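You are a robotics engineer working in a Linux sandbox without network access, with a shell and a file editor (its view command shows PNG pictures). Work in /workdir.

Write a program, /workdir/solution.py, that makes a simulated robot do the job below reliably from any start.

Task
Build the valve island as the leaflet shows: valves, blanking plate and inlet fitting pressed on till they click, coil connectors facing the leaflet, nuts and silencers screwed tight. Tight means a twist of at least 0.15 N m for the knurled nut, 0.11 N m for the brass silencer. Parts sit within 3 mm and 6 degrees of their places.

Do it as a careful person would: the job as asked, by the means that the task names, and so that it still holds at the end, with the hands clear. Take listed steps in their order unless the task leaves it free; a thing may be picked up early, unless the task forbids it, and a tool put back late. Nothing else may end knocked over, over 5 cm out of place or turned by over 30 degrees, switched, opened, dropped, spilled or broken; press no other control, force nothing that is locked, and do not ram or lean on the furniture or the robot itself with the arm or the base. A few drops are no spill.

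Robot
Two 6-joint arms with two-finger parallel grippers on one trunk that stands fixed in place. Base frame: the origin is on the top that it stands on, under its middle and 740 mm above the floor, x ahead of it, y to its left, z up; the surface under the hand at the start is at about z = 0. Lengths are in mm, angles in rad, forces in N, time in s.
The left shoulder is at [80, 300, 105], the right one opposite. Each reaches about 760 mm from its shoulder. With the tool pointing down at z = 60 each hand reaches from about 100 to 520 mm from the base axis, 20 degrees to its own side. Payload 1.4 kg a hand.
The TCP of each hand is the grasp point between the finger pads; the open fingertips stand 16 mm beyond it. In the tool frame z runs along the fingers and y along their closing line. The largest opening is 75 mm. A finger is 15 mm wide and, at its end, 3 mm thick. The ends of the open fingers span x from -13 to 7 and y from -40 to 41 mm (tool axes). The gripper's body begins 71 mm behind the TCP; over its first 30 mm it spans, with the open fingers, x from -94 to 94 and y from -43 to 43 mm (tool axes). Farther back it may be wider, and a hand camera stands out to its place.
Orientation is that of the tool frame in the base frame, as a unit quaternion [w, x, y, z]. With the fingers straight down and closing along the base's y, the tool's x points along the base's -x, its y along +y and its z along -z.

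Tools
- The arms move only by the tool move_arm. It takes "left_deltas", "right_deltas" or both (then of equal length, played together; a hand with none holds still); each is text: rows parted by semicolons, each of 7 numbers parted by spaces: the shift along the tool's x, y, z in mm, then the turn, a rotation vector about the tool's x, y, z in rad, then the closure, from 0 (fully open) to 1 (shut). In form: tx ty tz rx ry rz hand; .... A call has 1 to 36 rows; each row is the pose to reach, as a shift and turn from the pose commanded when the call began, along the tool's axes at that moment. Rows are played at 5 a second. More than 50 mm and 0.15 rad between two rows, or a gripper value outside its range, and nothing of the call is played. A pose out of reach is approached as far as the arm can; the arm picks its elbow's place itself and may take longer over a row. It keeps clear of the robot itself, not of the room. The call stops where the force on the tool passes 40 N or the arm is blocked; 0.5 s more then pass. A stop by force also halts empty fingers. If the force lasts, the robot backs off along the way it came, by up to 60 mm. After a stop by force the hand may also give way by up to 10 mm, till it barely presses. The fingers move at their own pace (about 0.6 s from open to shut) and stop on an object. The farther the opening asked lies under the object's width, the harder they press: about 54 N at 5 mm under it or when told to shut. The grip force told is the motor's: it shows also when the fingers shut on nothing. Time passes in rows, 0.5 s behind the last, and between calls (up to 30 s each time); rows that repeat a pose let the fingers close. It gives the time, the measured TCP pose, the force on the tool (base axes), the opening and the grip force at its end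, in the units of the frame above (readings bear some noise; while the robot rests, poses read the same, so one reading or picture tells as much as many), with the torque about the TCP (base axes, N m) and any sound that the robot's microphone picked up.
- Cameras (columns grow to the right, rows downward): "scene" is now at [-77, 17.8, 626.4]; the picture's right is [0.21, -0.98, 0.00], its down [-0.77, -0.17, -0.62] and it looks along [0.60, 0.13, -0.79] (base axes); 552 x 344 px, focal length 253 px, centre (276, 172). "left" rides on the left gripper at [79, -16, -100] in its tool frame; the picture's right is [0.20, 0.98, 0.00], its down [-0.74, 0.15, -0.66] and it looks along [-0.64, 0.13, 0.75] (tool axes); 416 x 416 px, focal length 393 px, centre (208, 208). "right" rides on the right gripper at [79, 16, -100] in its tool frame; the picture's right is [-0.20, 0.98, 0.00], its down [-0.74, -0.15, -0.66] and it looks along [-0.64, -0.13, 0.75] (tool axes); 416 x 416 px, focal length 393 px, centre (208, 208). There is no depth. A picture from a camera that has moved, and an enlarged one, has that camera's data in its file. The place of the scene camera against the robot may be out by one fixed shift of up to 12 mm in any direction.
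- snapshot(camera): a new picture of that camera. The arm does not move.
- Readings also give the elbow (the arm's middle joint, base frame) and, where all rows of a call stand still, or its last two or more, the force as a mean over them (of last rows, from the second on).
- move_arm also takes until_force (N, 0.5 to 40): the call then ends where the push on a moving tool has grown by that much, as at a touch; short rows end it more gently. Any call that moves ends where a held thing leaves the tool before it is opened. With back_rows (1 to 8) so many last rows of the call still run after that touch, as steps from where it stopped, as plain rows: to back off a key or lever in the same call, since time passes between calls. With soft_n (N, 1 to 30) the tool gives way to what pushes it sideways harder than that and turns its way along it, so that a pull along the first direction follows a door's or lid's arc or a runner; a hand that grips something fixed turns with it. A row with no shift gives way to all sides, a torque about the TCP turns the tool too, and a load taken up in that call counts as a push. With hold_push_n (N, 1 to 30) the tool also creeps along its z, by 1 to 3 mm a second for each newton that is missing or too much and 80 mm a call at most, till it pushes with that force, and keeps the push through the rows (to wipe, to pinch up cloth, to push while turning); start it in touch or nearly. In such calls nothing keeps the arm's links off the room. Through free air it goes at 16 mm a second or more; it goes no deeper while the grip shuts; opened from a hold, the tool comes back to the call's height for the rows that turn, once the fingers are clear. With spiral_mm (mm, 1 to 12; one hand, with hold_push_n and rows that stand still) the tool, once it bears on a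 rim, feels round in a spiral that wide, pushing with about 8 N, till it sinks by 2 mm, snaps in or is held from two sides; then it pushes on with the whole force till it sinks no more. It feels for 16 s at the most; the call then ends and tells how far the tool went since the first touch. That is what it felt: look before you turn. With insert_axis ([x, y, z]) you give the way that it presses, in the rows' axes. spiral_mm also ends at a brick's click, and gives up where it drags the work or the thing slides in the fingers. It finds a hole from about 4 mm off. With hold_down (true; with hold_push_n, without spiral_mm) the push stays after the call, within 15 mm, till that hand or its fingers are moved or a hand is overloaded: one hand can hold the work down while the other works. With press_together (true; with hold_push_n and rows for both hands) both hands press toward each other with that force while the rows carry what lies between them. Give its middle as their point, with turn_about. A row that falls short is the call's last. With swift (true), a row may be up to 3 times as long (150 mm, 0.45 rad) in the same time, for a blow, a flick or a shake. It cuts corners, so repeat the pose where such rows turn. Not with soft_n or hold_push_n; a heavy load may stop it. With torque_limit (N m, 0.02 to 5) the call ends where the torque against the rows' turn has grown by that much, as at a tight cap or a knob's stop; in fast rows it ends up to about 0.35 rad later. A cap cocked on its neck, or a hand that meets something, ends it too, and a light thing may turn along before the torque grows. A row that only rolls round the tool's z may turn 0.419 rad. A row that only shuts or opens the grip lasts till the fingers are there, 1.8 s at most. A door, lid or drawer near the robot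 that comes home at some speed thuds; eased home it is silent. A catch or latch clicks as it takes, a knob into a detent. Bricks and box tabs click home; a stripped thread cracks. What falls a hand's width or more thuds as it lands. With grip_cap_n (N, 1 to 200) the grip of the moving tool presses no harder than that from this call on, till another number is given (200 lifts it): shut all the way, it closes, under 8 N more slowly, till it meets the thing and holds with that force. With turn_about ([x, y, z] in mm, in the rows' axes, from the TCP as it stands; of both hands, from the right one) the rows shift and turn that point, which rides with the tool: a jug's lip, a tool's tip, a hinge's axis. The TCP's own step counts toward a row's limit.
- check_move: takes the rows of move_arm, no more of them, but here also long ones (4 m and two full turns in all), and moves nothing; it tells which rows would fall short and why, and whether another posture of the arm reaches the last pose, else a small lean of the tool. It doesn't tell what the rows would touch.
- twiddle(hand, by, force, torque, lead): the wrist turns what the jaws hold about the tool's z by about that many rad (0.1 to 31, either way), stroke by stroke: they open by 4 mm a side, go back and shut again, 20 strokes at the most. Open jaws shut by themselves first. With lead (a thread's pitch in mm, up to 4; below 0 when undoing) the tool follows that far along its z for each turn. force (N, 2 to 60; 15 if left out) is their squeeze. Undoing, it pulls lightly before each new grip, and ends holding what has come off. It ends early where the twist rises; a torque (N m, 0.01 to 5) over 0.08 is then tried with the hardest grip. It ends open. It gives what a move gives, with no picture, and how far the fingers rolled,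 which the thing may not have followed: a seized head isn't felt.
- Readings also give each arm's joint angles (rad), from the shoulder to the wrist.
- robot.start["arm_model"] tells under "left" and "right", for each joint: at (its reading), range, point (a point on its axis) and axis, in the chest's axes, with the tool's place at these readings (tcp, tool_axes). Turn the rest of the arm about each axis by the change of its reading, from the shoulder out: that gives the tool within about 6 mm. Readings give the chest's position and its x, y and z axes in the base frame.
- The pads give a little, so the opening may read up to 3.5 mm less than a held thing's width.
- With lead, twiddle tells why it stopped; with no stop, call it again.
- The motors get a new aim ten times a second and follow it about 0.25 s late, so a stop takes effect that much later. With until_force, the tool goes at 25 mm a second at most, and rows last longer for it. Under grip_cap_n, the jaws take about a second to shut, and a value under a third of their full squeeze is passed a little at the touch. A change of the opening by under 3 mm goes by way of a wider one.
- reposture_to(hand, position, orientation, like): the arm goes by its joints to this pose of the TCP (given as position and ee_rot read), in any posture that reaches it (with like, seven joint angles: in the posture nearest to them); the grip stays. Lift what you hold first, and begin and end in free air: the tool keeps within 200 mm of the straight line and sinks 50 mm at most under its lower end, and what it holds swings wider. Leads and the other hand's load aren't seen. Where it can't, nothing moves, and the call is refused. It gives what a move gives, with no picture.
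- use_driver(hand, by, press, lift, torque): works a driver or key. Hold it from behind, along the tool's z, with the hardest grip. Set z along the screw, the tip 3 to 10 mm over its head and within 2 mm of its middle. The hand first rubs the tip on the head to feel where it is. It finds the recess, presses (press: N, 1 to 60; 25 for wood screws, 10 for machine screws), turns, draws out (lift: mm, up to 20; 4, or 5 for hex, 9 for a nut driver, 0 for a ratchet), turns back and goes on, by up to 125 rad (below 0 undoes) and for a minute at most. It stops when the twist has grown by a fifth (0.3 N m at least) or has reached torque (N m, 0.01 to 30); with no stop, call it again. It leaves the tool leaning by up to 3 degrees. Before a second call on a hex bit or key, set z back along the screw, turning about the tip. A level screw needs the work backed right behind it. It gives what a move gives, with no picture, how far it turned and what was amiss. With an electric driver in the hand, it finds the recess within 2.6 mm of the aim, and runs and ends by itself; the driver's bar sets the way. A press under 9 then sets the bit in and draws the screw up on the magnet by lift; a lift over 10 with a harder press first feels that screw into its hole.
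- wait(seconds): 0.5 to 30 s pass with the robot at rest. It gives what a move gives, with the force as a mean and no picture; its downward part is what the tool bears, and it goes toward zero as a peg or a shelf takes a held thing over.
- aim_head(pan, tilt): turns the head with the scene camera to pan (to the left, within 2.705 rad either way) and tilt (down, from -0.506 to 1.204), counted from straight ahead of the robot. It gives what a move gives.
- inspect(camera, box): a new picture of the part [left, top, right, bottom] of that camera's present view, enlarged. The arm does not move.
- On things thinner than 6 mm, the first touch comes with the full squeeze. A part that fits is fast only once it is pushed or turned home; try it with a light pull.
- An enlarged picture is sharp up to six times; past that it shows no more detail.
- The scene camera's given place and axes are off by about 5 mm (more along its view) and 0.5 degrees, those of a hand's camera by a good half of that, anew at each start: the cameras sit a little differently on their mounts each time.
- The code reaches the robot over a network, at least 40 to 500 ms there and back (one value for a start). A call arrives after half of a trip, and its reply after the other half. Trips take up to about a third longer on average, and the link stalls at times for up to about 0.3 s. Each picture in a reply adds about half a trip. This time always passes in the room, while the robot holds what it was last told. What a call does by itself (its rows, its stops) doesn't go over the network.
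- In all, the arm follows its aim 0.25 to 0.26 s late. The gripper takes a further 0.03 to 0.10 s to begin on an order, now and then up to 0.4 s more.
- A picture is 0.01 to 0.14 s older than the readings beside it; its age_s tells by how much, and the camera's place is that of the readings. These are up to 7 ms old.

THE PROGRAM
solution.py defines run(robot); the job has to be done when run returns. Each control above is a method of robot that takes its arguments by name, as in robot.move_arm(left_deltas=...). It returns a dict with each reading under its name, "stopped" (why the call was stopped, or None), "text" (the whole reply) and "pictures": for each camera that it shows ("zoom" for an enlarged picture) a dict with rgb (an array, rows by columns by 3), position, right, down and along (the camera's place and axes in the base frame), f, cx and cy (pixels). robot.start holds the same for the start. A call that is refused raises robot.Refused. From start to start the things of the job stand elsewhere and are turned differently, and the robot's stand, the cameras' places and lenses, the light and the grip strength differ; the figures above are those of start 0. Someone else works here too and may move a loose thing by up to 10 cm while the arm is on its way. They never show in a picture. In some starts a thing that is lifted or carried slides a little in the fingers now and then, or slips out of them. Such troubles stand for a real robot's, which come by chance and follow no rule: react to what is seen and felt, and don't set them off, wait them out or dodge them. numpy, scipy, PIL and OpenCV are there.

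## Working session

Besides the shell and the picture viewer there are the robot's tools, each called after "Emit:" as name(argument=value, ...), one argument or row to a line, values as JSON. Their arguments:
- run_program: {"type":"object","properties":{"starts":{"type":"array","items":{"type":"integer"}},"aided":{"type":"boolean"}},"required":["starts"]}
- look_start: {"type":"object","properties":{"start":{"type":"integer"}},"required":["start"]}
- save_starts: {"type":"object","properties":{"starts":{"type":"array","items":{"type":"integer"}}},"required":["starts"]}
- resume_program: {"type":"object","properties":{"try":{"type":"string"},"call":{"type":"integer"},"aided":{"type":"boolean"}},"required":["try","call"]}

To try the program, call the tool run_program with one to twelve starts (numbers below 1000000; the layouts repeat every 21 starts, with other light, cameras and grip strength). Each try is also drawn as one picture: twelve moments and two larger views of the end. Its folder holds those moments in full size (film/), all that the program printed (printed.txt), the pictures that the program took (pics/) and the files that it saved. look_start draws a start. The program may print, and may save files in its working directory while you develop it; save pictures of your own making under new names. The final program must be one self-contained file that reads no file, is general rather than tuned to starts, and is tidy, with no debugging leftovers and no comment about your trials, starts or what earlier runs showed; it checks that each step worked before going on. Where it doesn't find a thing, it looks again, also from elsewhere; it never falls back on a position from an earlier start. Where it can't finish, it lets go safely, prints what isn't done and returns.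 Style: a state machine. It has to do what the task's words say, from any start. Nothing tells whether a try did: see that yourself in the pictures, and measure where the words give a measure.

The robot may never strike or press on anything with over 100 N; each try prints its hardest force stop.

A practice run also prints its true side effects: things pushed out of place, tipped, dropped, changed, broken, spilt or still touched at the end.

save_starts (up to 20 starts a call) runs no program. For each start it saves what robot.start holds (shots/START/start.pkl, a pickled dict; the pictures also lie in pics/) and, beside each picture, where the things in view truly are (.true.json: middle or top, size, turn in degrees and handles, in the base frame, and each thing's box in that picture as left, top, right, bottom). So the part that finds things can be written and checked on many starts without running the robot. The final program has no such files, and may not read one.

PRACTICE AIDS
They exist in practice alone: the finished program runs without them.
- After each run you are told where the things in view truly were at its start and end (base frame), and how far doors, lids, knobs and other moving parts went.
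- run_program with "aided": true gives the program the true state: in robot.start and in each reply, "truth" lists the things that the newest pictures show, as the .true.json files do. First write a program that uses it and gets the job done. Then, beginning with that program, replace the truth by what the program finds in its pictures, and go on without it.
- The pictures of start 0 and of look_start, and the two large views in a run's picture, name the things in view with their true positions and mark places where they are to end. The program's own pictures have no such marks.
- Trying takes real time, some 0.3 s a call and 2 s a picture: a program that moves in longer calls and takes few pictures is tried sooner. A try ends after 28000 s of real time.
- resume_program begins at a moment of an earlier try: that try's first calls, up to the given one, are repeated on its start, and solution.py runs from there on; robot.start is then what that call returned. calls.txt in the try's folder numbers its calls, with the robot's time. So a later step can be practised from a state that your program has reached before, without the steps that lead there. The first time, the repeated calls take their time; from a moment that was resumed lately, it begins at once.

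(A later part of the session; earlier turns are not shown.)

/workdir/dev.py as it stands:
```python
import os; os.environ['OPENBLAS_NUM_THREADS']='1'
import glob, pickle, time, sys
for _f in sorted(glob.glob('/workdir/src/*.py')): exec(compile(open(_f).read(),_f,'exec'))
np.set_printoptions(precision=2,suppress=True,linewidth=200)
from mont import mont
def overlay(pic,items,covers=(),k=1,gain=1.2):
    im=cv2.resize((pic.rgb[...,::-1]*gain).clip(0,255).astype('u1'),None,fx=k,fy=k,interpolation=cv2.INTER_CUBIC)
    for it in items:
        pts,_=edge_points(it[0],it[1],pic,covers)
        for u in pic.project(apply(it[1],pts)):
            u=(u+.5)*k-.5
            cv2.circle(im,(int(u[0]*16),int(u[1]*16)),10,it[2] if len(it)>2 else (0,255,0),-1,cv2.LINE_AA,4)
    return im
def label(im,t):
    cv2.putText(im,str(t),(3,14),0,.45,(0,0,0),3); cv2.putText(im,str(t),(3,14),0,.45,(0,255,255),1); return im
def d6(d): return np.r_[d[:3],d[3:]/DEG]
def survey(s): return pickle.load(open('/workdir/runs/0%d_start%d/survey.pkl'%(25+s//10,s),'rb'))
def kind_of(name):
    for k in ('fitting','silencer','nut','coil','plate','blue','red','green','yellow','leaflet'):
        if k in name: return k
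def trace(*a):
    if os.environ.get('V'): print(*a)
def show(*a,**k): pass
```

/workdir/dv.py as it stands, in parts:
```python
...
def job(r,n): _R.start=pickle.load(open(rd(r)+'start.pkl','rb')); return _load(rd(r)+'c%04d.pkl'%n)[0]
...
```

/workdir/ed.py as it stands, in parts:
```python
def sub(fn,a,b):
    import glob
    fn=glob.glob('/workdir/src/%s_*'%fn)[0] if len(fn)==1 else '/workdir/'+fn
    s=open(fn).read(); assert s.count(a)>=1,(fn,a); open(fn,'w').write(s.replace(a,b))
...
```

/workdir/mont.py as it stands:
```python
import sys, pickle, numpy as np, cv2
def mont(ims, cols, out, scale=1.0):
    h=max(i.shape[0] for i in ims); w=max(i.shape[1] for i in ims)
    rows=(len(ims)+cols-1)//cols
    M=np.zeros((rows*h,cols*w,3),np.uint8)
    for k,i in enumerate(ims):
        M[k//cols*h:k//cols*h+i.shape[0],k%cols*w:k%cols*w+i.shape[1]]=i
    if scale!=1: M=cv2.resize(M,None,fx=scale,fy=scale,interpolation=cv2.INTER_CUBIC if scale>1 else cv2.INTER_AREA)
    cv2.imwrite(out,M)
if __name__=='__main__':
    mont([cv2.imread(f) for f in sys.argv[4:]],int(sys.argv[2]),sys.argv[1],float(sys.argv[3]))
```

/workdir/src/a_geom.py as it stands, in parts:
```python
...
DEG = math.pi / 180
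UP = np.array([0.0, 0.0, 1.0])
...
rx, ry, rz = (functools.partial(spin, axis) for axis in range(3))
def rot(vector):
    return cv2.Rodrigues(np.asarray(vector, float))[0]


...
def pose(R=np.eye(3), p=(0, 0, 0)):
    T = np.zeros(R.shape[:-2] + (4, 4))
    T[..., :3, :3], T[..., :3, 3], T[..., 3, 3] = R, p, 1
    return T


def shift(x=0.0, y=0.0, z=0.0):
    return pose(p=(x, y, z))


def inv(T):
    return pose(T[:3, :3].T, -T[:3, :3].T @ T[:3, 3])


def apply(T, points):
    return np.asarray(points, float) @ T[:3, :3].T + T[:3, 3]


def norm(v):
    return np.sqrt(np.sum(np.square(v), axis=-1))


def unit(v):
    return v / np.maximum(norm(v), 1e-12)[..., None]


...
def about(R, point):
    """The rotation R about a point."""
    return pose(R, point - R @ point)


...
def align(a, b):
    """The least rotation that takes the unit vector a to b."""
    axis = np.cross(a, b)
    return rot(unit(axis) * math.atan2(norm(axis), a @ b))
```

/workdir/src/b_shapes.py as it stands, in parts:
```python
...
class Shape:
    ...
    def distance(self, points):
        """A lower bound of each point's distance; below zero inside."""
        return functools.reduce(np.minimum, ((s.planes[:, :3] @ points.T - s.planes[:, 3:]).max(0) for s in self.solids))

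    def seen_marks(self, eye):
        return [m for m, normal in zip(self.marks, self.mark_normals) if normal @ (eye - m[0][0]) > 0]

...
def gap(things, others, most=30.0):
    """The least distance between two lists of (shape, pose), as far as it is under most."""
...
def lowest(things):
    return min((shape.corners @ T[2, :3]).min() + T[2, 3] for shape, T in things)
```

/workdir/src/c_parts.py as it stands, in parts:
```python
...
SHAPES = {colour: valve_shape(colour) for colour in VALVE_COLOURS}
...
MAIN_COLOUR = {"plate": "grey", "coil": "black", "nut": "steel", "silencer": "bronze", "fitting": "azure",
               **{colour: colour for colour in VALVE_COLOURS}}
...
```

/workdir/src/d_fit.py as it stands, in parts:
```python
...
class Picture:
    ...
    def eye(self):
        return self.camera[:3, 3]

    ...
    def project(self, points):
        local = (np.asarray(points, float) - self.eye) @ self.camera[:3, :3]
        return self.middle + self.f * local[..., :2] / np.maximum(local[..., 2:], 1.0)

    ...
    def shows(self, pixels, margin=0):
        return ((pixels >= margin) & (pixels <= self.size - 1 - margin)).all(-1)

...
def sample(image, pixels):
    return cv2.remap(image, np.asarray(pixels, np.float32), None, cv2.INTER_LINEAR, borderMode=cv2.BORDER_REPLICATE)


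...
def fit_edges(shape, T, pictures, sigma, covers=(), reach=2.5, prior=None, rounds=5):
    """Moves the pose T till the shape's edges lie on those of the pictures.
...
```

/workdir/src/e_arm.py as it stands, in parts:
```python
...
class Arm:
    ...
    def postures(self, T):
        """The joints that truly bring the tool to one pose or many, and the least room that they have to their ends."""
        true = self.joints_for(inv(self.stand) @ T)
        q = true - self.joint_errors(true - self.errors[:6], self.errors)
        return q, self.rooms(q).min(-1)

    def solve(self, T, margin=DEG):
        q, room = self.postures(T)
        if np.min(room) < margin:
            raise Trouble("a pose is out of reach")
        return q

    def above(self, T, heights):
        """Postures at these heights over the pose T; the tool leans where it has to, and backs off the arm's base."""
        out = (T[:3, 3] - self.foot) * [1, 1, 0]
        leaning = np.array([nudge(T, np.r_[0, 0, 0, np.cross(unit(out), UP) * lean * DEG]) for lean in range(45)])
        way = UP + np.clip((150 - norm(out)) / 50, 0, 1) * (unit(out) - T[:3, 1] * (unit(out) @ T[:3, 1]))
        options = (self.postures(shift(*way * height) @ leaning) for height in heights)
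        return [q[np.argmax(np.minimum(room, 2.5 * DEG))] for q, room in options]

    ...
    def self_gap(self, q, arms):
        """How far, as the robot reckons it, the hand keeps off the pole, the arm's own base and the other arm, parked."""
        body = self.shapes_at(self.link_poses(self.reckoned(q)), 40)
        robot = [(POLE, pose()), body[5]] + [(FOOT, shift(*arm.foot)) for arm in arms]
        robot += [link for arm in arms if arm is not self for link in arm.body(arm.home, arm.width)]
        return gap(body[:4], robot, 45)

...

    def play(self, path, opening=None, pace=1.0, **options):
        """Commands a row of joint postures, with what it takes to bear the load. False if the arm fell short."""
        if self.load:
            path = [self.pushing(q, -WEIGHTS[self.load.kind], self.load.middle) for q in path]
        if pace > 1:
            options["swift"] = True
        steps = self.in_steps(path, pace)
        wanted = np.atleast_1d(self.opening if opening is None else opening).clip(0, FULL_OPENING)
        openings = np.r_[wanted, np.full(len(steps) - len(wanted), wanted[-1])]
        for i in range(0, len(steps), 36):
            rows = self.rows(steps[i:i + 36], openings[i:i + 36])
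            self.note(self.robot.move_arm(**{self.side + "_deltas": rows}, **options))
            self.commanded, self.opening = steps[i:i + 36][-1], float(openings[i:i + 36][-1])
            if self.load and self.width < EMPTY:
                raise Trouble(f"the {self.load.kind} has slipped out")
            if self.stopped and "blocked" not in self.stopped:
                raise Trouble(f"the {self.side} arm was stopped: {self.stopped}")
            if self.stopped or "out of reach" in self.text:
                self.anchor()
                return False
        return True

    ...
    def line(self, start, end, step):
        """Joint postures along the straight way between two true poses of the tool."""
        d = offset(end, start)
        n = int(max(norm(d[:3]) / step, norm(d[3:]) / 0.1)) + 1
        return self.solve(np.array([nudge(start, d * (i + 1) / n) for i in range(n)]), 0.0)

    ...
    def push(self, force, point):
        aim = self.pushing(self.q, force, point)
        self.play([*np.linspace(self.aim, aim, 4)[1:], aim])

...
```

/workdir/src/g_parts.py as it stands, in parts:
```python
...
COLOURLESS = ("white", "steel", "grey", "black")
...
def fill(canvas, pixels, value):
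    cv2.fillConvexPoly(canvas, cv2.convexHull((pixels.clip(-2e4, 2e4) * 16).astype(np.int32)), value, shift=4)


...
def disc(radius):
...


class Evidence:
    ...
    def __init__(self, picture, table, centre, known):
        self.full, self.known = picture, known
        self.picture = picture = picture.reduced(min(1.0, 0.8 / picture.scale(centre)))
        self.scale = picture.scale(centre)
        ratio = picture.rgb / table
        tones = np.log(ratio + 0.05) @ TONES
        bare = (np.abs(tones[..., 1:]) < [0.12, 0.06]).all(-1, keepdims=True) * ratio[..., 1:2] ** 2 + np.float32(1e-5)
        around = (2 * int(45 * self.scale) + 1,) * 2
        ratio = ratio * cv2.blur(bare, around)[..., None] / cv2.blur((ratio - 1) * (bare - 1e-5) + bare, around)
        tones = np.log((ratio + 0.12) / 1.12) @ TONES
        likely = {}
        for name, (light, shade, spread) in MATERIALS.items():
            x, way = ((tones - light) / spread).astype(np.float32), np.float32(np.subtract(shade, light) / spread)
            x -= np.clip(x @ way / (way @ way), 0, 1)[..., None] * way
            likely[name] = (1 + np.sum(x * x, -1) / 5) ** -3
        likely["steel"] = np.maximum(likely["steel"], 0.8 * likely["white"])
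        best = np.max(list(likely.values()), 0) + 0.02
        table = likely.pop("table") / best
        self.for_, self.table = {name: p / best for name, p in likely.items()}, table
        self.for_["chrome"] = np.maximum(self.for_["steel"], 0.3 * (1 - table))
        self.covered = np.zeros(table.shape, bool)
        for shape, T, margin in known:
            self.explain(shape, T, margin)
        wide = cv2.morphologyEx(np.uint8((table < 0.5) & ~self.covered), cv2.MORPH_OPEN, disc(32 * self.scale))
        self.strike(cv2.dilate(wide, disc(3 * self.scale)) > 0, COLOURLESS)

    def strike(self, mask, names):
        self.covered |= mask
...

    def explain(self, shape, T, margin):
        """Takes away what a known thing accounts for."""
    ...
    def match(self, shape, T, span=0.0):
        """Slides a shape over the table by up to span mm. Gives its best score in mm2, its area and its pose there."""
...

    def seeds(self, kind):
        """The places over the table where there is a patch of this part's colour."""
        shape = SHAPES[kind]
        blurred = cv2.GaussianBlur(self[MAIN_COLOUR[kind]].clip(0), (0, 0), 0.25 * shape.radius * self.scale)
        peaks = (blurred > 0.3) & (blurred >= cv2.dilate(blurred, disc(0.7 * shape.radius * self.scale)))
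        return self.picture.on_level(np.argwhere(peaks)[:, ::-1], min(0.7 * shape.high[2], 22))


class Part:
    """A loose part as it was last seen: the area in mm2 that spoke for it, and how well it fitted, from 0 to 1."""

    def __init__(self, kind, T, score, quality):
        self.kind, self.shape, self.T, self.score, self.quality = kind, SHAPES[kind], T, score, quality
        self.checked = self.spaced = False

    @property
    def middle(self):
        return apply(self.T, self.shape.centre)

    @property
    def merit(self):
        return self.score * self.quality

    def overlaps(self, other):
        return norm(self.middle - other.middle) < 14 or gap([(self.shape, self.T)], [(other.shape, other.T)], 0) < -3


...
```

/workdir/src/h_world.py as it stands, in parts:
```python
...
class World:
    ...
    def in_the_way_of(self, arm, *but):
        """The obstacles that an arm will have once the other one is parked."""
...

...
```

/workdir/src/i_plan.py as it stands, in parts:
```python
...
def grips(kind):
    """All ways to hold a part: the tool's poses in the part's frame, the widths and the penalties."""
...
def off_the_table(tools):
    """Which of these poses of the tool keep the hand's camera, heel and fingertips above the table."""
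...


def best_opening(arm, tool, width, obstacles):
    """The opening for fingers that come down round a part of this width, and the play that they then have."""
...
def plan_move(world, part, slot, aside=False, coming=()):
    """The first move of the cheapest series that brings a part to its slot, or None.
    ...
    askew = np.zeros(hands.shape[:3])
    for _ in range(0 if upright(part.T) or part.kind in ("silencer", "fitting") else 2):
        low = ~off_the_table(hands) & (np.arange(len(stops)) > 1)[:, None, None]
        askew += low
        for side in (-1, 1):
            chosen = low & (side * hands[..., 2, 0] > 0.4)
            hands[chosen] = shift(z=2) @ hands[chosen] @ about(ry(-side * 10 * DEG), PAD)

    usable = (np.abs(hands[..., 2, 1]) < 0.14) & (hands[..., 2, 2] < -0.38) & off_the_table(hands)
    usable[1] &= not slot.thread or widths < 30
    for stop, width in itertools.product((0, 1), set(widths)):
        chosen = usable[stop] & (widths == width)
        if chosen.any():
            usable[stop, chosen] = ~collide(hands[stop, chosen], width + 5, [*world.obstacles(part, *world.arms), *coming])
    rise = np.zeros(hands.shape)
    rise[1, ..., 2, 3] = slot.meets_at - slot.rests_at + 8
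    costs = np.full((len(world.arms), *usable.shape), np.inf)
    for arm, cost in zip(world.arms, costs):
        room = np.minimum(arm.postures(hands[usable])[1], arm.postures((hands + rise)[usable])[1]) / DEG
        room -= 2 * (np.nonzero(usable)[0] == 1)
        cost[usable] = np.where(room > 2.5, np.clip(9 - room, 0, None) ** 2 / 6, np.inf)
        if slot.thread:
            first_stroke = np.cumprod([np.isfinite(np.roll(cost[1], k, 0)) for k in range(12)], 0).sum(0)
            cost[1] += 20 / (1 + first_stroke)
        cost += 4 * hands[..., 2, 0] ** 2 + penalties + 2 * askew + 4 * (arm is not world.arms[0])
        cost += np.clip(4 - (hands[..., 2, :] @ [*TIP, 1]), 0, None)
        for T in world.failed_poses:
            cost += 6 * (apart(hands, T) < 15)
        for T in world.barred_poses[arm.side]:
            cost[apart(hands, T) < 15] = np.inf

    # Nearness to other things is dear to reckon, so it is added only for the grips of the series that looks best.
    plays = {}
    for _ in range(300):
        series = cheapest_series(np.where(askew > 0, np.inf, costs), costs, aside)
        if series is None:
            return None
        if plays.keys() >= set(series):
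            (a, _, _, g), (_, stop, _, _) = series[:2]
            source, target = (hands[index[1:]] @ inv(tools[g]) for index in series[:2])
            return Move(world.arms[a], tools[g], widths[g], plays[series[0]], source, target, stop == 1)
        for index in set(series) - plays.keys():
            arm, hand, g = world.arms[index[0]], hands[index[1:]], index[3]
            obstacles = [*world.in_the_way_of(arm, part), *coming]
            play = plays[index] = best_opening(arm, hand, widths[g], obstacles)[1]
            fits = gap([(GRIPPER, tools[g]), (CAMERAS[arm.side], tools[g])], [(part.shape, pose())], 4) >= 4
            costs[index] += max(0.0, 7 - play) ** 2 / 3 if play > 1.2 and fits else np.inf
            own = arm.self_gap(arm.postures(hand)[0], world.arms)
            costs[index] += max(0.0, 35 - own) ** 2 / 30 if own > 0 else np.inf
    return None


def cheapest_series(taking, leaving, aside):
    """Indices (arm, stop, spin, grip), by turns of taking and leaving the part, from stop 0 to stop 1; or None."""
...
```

```bash
cd /workdir && bash lg 039_start0 157 16 | grep -v "every row\|CHOOSE" | cut -c1-130; cat top.py | head -30; cat dry.py; cat dall; cat > tmp/a.py <<'E'
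exec(open('dv.py').read())
J=job('039_start17',153); w=J.world
p=[p for p in w.loose if p.kind=='silencer'][0]
print(p.middle,[(q.kind,q.middle.round()) for q in w.loose if norm(q.middle-p.middle)<170], {k:len(v) for k,v in w.barred_poses.items()})
for arm in w.arms:
    print(arm.side,'bias',arm.bias[:3,3],'stand',arm.errors[6:9],arm.errors[:6]/DEG)
    tools,widths,pen=grips('silencer'); res=[]
    for a in np.arange(24)*15*DEG:
        H=p.T@pose(rz(a))@tools
        ok=(np.abs(H[:,2,1])<.14)&(H[:,2,2]<-.38)&off_the_table(H)
        for g in np.flatnonzero(ok):
            q,room=arm.postures(H[g])
            if room>2.5*DEG: res.append((round(arm.self_gap(q,w.arms),1),round(best_opening(arm,H[g],widths[g],w.in_the_way_of(arm,p))[1],1),round(math.asin(H[g][2,0])/DEG),(q/DEG).round().tolist()))
    print(len(res)); 
    for r in sorted(res,key=lambda r:-min(r[0],r[1]))[:3]: print(r)
E
./py tmp/a.py
```

```text
hemmed in plate [543.6 545.4 10.6]
== 157 t296 EXAMINE silencer
examine plate ((0.45 [0.1 -4.3 -0.4 0.0 -0.1 -0.9]))
hemmed in plate [543.7 541.1 10.2]
== 161 t304 EXAMINE silencer
examine silencer ((0.89 [-0.7 -1.7 0.2 -0.0 0.0 3.4]))
== 164 t315 FETCH silencer
fetch left silencer tilt -19.96 width 16 34 8.43 True
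locate 0.81 [0.6 0.1 0.5 -0.2 0.3 7.0]
locate 0.86 [0.5 1.0 0.2 -0.1 0.2 0.2]
def top(W,c,half=130,k=1.4,extra=()):
    n=int(2*half*k); im=np.full((n,n,3),255,'u1')
    def px(P): return np.c_[half-(P[:,1]-c[1]),half-(P[:,0]-c[0])]*k
    col={'blue':(255,0,0),'red':(0,0,255),'green':(0,160,0),'yellow':(0,200,220),'orange':(0,120,255),'azure':(255,160,0),'bronze':(0,90,160),'brass':(0,150,200)}
    for things,cc in((W.obstacles(*W.arms)+[(FOOT,shift(*a.foot)) for a in W.arms],None),(extra,(255,0,255))):
      for s,T,*_ in things:
        for so in s.solids: cv2.polylines(im,[cv2.convexHull((px(apply(T,so.corners))*16).astype('i4'))],True,cc or col.get(so.colour,(60,60,60)),1,cv2.LINE_AA,4)
    for a,cc in zip(W.arms,((0,0,200),(180,180,180))):
        u=unit((a.foot-c)*[1,1,0]); p=px(np.array([c+u*half*.6,c+u*half*.95])).astype(int); cv2.arrowedLine(im,tuple(p[0]),tuple(p[1]),cc,2)
    return im
"""decision logic over the layouts with the skills stubbed out"""
from t14 import *
exec(open('top.py').read())
def checkpoint(*a): pass
def trace(*a):
    if a[0]=='TROUBLE': OUT.append('!!'+str(a[1])); J.patience-=60+100*bool(os.environ.get('ONE')); cv2.imwrite('tmp/stuck%d.png'%S,label(top(J.world,J.part.middle,220,.8),'%d %s %d'%(S,J.part.kind,norm(J.part.middle-J.world.arms[0].foot))))
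import dev; dev.checkpoint=checkpoint; dev.trace=trace
def put(A,q): A.told=A.commanded=inv(A.bias)@A.tool_pose(q)
Arm.picture=lambda *a:None
Arm.permits=lambda *a,**k:True
def travel(w,goal):
    global GOAL; GOAL=goal
    r=plan_route(w.arm,goal,w.world.obstacles(w.arm)); put(w.arm,goal)
Worker.set_opening=lambda *a:None; Worker.travel=travel; Worker.move=lambda w,p:put(w.arm,p[-1])
class Dry(Job):
    def calibrate(j): j.arm.calibrated=True; OUT.append('CAL'); return State.CHOOSE
    def examine(j):
        W,p=j.world,j.part; arm=min(W.arms,key=lambda a:abs(norm(p.middle-a.foot)-330)-150*(a is j.arm))
        if not j.employ(arm): return State.CALIBRATE
        j.view_of(p); p.checked=True; return State.CHOOSE
    def fetch(j):
        m,p,A=j.move,j.part,j.arm; T=m.source@m.grip; g=A.self_gap(A.postures(T)[0],j.world.arms)
        OUT.append(p.kind[:3]+'%s%d%s%s%s'%('' if A is j.world.arms[0] else 'O',round(-math.asin(T[2,0])/DEG),'w' if m.width>40 else 's' if m.width<10 else '','(%.0f)'%m.play if m.play<3.5 else '','<%d>'%g if g<20 else '')+('' if m.final else '>'))
        A.width=m.width+10; j.worker.approach(T,max(T[2,3],apply(p.T,p.shape.corners)[:,2].max())+22-T[2,3])
        j.world.loose.remove(p); A.load=Part(p.kind,inv(m.grip),1,1); put(A,A.above(T,[25])[0])
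        return State.PUSH if j.pushed else State.INSERT if m.final else State.SET_DOWN
    def set_down(j):
        j.worker.approach(j.move.target@j.move.grip,14); j.arm.load=None; j.worker.rise(60)
        j.part.T=j.move.target; j.part.spaced=True; j.world.loose.append(j.part); return State.EXAMINE
    def insert(j):
        s=j.slot; j.worker.approach(j.move.target@j.move.grip,s.meets_at-s.rests_at+12); j.arm.load=None; j.worker.rise(40)
        if s.thread:
            r=plan_strokes(j.arm,apply(j.world.M@s.seat,(s.thread.grip_height+s.rests_at)*UP),s.rests_at,HOLDS[s.kind][0][2]+13,j.world.obstacles(j.arm,*[x for x in j.world.slots if x.seat[0,3]==s.seat[0,3]]))
            if len(r)<17: OUT.append('[%d]'%(len(r)*7.5-7.5))
        s.filled=True; v=s.under.under if s.kind=='nut' else s
        if v.clicks:
            t0=time.time(); T,c,o=plan_press(j.world,j.arm,v,j.world.M@v.seat); j.arm.width=o; j.worker.approach(T,9); j.worker.rise(55)
            if os.environ.get('P'): OUT.append('P%d/%d/%.0f/%.1fs'%(o,-math.asin(T[2,0])/DEG,clearance(j.arm,j.arm.postures(T)[0],j.world.obstacles(j.arm,v),o),time.time()-t0))
        s.filled=s.fast=s.done=True; return State.CHOOSE
    def push(j):
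        A,p=j.arm,j.pushed; d=plan_push(A,p,j.world.obstacles(p,A),*((j.move.width,[(A.load.shape,A.load.T)]) if A.load else ()))
        OUT.append('PUSH:%s@%d/t%d/%d%s'%(p.kind[:3],norm(p.middle-A.foot),math.acos(-d.tool[2,2])/DEG+.5,norm(d.step),'r'*int(d.riding)))
        A.width=A.width if A.load else 0; j.worker.approach(d.tool,50)
        p.T=shift(*d.step)@p.T; put(A,A.above(shift(*d.step)@d.tool,[70])[0]); return State.SET_DOWN if A.load else State.CHOOSE
    def search(j): OUT.append('SEARCH'); return None
    def recover(j): j.arm.load=None; return State.CHOOSE
    def finish(j): return None
for S in map(int,sys.argv[1:]):
    W=make(S); OUT=[]; t0=time.time(); J=Dry.__new__(Dry); J.world=W; J.head=type('H',(),{'picture':lambda *a:OUT.append('HEAD')})(); J.worker=Worker(W.arms[0],W); J.robot=type('R',(),{'Refused':KeyError})
    J.slot=J.part=J.move=J.pushed=None; J.most_done,J.patience=0,PATIENCE; W.arms[0].calibrated=True
    for A in W.arms:
        q=A.q; A.errors=ERROR_USUAL.copy(); A.errors[3]=float(os.environ.get('J4',-2))*DEG; A.bias=A.reading_bias(A.errors); A.home=A.swung_out if A is W.arms[0] else A.drawn_in; put(A,A.home)
    for p in W.loose: p.checked=p.spaced=False
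    J.run(State.CHOOSE)
    print(S,'%.0fs'%(time.time()-t0),'done',J.most_done,'moves',len(OUT),' '.join(o for o in OUT if os.environ.get('ALL') or not re.fullmatch(r'[a-z]{3}-?\d+>?',o)),flush=True)
#!/bin/bash
cd /workdir; printf "%s\n" ${@:-$(seq 0 19)} | xargs -P2 -I{} bash -c "timeout ${TO:-100} ./py dry.py {} 2>&1 | tail -n 4 || echo {} timeout" | sort -n | cut -c1-330
[ 76.65 -34.07  21.07] [('yellow', array([123.,  85.,  33.])), ('plate', array([  1., 104.,   8.])), ('silencer', array([ 77., -34.,  21.]))] {'left': 0, 'right': 0}
right bias [12.98  1.28 -2.84] stand [-4.37  5.56 -0.84] [ 0.65 -0.51  0.61  2.53  0.97 -2.84]
579
(np.float64(15.2), np.float64(9.0), 40, [52.0, -8.0, 151.0, 24.0, -40.0, 108.0])
(np.float64(14.4), np.float64(9.0), 40, [52.0, -9.0, 150.0, 27.0, -40.0, 108.0])
(np.float64(14.7), np.float64(9.0), 40, [53.0, -8.0, 151.0, 24.0, -40.0, 109.0])
left bias [-8.4   0.    1.46] stand [0. 0. 0.] [ 0.  0.  0. -2.  0.  0.]
529
(np.float64(9.3), np.float64(9.0), 0, [-86.0, 26.0, 94.0, 63.0, 0.0, -7.0])
(np.float64(11.1), np.float64(9.0), 10, [-86.0, 35.0, 81.0, 75.0, 1.0, -6.0])
(np.float64(10.0), np.float64(9.0), -10, [-87.0, 16.0, 105.0, 52.0, -1.0, -7.0])
```

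```bash
cd /workdir && cat ed.py && cat > tmp/e.py <<'E'
from ed import *
# ---- arm
sub('e','''        way = UP + np.clip((150 - norm(out)) / 50, 0, 1) * (unit(out) - T[:3, 1] * (unit(out) @ T[:3, 1]))
''','''        way = UP + np.clip((150 - norm(out)) / 50, 0, 1) * unit(out)
        way -= T[:3, 1] * (way @ T[:3, 1])
''')
sub('e','''        """Postures at these heights over the pose T; the tool leans where it has to, and backs off the arm's base."""''',
'''        """Postures so far over the pose T, along the pads; the tool leans where it has to, and backs off the arm's base."""''')
sub('e','''for i in range(n)]), 0.0)''','''for i in range(n)]), -2 * DEG)''')
sub('e','''    def play(self, path, opening=None, pace=1.0, **options):''','''    def play(self, path, opening=None, pace=1.0, pressing=False, **options):''')
sub('e','''            if self.stopped and "blocked" not in self.stopped:''','''            if self.stopped and "blocked" not in self.stopped and not pressing:''')
sub('e','''        self.play([*np.linspace(self.aim, aim, 4)[1:], aim])''','''        self.play([*np.linspace(self.aim, aim, 4)[1:], aim], pressing=True)''')
# ---- plan
sub('i','''    usable = (np.abs(hands[..., 2, 1]) < 0.14) & (hands[..., 2, 2] < -0.38) & off_the_table(hands)
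''','''    slant = np.abs(hands[..., 2, 1])
    usable = (slant < (0.7 if part.stray else 0.14)) & (hands[..., 2, 2] < -0.38) & off_the_table(hands)
    usable[1:] &= slant[1:] < 0.14
''')
sub('i','''        cost += 4 * hands[..., 2, 0] ** 2 + penalties + 2 * askew + 4 * (arm is not world.arms[0])
''','''        cost[1] += 25 * np.clip(-0.55 - hands[1, ..., 2, 0], 0, None)
        cost += 4 * hands[..., 2, 0] ** 2 + 30 * slant ** 2 + penalties + 2 * askew + 4 * (arm is not world.arms[0])
''')
sub('i','''    for _ in range(300):
        series = cheapest_series(np.where(askew > 0, np.inf, costs), costs, aside)
''','''    for attempt in range(1200):
        series = cheapest_series(np.where(askew > 0, np.inf, costs), costs, aside)
''')
sub('i','''    # Nearness to other things is dear to reckon, so it is added only for the grips of the series that looks best.
''','''    # Nearness to other things is dear to reckon, so it is added only for the grips of the series that looks best.
    # The longer that goes on, the more of it is put up with.
''')
sub('i','''            costs[index] += max(0.0, 7 - play) ** 2 / 3 if play > 1.2 and fits else np.inf
            own = arm.self_gap(arm.postures(hand)[0], world.arms)
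            costs[index] += max(0.0, 35 - own) ** 2 / 30 if own > 0 else np.inf
''','''            costs[index] += max(0.0, 7 - play) ** 2 / 3 if play > 1.2 and fits else np.inf
            own = arm.self_gap(arm.postures(hand)[0], world.arms)
            costs[index] += max(0.0, 35 - own) ** 2 / 30 if own > 0 else np.inf
        costs[tuple(zip(*plays))] -= 0.1 * (attempt > 150)
''')
E
./py tmp/e.py && cat > tmp/a.py <<'E'
exec(open('dv.py').read())
Part.stray=False
J=job('039_start17',153); w=J.world
p=[p for p in w.loose if p.kind=='silencer'][0]
t=time.time(); m=plan_move(w,p,J.slot); print(time.time()-t, m and (m.arm.side,m.play,m.final,m.arm.self_gap(m.arm.postures(m.source@m.grip)[0],w.arms),m.arm.postures(m.source@m.grip)[0]/DEG))
E
./py tmp/a.py
```

```text
def sub(fn,a,b):
    import glob
    fn=glob.glob('/workdir/src/%s_*'%fn)[0] if len(fn)==1 else '/workdir/'+fn
    s=open(fn).read(); assert s.count(a)>=1,(fn,a); open(fn,'w').write(s.replace(a,b))
def between(fn,a,b,new):
    """replace from the start of a up to (not including) b"""
    import glob
    fn=glob.glob('/workdir/src/%s_*'%fn)[0] if len(fn)==1 else '/workdir/'+fn
    s=open(fn).read(); i=s.index(a); j=s.index(b,i+1) if b else len(s); open(fn,'w').write(s[:i]+new+s[j:])
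2.8001623153686523 ('right', np.float64(9.0), np.True_, np.float64(20.014259237786952), array([ 62.3 ,   3.91, 127.8 ,  48.45, -21.27,  84.71]))
```

```bash
cd /workdir && cat > tmp/e.py <<'E'
from ed import *
# ---- evidence
sub('g','''        self.covered = np.zeros(table.shape, bool)
        for shape, T, margin in known:
            self.explain(shape, T, margin)
        wide = cv2.morphologyEx(np.uint8((table < 0.5) & ~self.covered), cv2.MORPH_OPEN, disc(32 * self.scale))
''','''        self.covered, self.maps = np.zeros(table.shape, bool), {}
        self.discount_known()

    def discount_known(self):
        """Strikes out the known things, and what is too wide for a part."""
        for shape, T, margin in self.known:
            self.explain(shape, T, margin)
        wide = cv2.morphologyEx(np.uint8((self.table < 0.5) & ~self.covered), cv2.MORPH_OPEN, disc(32 * self.scale))
''')
sub('g','''    def seeds(self, kind):
        """The places over the table where there is a patch of this part's colour."""
        shape = SHAPES[kind]
        blurred = cv2.GaussianBlur(self[MAIN_COLOUR[kind]].clip(0), (0, 0), 0.25 * shape.radius * self.scale)
''','''    def patches(self, kind):
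        """How much of this part's colour there is round each pixel."""
        return cv2.GaussianBlur(self[MAIN_COLOUR[kind]].clip(0), (0, 0), 0.25 * SHAPES[kind].radius * self.scale)

    def seeds(self, kind):
        """The places over the table where there is a patch of this part's colour."""
        shape, blurred = SHAPES[kind], self.patches(kind)
''')
sub('g','''class Part:
''','''class Novelty(Evidence):
    """Evidence for a part that may lie in front of known things: where these show, they count like the table."""

    def discount_known(self):
        picture, names, patches = self.picture, ["table", "any", *self.for_], []
        for shape, T, _ in self.known:
            rings = [(s.corners, s.colour or "any") for s in shape.solids] + shape.seen_marks(apply(inv(T), picture.eye))
            patches += [(apply(T, ring), name) for ring, name in rings]
        canvas = np.zeros(self.table.shape, np.uint8)
        for ring, name in sorted(patches, key=lambda p: (round(p[0][:, 2].max(), 1), -norm(p[0].mean(0) - picture.eye))):
            if ((ring - picture.eye) @ picture.camera[:3, 2]).max() > 30:
                fill(canvas, picture.project(ring), names.index(name))
        expected = {name: cv2.dilate(np.uint8(canvas == i), disc(2 * self.scale + 0.5)) for i, name in enumerate(names)}
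        self.strike(expected["any"] > 0, self.for_)
        self.table = np.max([self.table * ~self.covered] + [p * expected[name] for name, p in self.for_.items()], 0)
        self.for_ = {name: np.maximum(p, 0.3 * (1 - self.table) * ~self.covered) if name in COLOURLESS else p
                     for name, p in self.for_.items()}


class Part:
''')
sub('g','''    def overlaps(self, other):''','''    @property
    def stray(self):
        """Whether it lies on something or leans against something, rather than flat on the table."""
        return lowest([(self.shape, self.T)]) > 6 or 0.2 < abs(self.T[2, 0]) < 0.98

    def overlaps(self, other):''')
open('src/g_parts.py','a').write('''def match_views(views, shape, T, span):
    """Slides a shape in each of several pictures. Gives the mean score, and the pose where the lines of sight meet."""
    middle, scores, A, b = apply(T, shape.centre), [], 0.03 * np.eye(3), np.zeros(3)
    for view in views:
        score, _, U = view.match(shape, T, span)
        ray = unit(middle - view.picture.eye)
        across = (np.eye(3) - np.outer(ray, ray)) * (score > 0)
        scores, A, b = scores + [score], A + across, b + across @ (U - T)[:3, 3]
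    return np.mean(scores), shift(*np.linalg.solve(A, b)) @ T


def guess_stray(views, shape, seed):
    """The few poses near the seed, of all the ways that a shape can be turned, that suit the pictures' colours best."""
    ups = unit(np.array([up for up in itertools.product((-1, 1e-6, 1), repeat=3) if norm(up) > 0.5]))
    turns = [rz(yaw * DEG) @ align(up, UP) for up in ups for yaw in range(0, 360, 30)]
    guesses = sorted((match_views(views, shape, pose(R, seed - R @ shape.centre), 8 + 0.3 * shape.radius) for R in turns),
                     key=lambda guess: -guess[0])[:16]
    for _, T in guesses:
        for step, axis in itertools.product((14, 8, 4), np.eye(3)):
            turned = [about(rot(axis * a * DEG), apply(T, shape.centre)) @ T for a in (0, -step, step)]
            T = max((match_views(views, shape, U, 4) for U in turned), key=lambda guess: guess[0])[1]
        yield T


def find_stray(views, kind, centre, fixed):
    """A part that lies in any way on or against other things near the centre, from pictures of several sides; or None."""
    shape, known, pictures = SHAPES[kind], [view.known for view in views], [view.full for view in views]
    points = centre * [1, 1, 0] + np.mgrid[-120:121:5, -120:121:5, 8:140:5].reshape(3, -1, 27).transpose(1, 2, 0)
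    pixels = [view.picture.project(points) for view in views]
    colour = np.sort([sample(view.patches(kind), p) * view.picture.shows(p) for view, p in zip(views, pixels)], 0)
    worth, points, found = (colour[-2] + colour.mean(0)).ravel() / 2, points.reshape(-1, 3), []
    for other, T, _ in fixed:
        hopeful = np.flatnonzero(worth > 0.15)
        worth[hopeful[other.distance(apply(inv(T), points[hopeful])) < 0]] = 0
    for _ in range(3):
        seed = points[worth.argmax()]
        for T in guess_stray(views, shape, seed) if worth.max() > 0.15 else ():
            T = fit_edges(shape, T, pictures, [5, 5, 5, 0.15, 0.15, 0.15], known, reach=4, rounds=7).T
            fits = [fit_edges(shape, T, [view.full], [1, 1, 1, 0.01, 0.01, 0.01], [view.known], 2, rounds=3) for view in views]
            support = sum(f.support * f.count for f in fits) / (sum(f.count for f in fits) + 15)
            score, area = np.mean([view.match(shape, f.T)[:2] for view, f in zip(views, fits)], 0)
            room = min(gap([(shape, T)], fixed, 12), lowest([(shape, T)]))
            quality = (support - 0.03 * max(abs(room) - 3, 0)) * np.clip(2 * score / area, 0, 1) ** 0.3
            found.append(Part(kind, T, score, quality))
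        worth[norm(points - seed) < shape.radius + 8] = 0
    return max(found, key=lambda part: part.quality, default=None)


''')
# fit_edges: covers per picture
E
grep -n "fit_edges(" src/*.py | cut -c1-170
```

```text
src/d_fit.py:113:def fit_edges(shape, T, pictures, sigma, covers=(), reach=2.5, prior=None, rounds=5):
src/e_arm.py:243:            fits.append(fit_edges(outline, shift(*slid) @ tool, pictures, [4, 4, 4, 1e-5, 1e-5, 1e-5], reach=4, rounds=7))
src/f_see.py:46:    fits = [fit_edges(MANIFOLD, rough @ pose(rz(turn)) @ shift(-STATIONS[2]), [picture], [20, 20, 1, 0.005, 0.005, 0.1],
src/f_see.py:65:        fits.append(fit_edges(RACK, T, [picture], [10, 10, 0.5, 0.003, 0.003, 0.05], reach=6))
src/f_see.py:78:        fits.append(fit_edges(SHEET, T, [picture], [40, 40, 3, 0.01, 0.01, 0.2], reach=25, rounds=8))
src/g_parts.py:199:    candidates = [(kind, fit_edges(SHAPES[kind], T, [evidence.full], [3, 3, 0.5, 0.004, 0.004, 0.08], evidence.known,
src/j_skills.py:80:                fit = fit_edges(island, T, [picture], [30, 30, 30, 0.1, 0.1, 0.1], covers, reach, rounds=6)
src/j_skills.py:109:            fits.append(fit_edges(shape, guess, [picture], sigma, covers, reach=1.5 + span / 10, rounds=6))
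src/j_skills.py:150:        fit = fit_edges(island, self.world.M, [picture], [2.5, 2.5, 2.5, 0.005, 0.005, 0.008], covers, reach=5, rounds=7)
src/j_skills.py:166:        fit = fit_edges(slot.shape, fit.T, [picture], [0.15, 0.15, 9, 0.02, 0.02, 9], covers, reach=2, prior=T)
```

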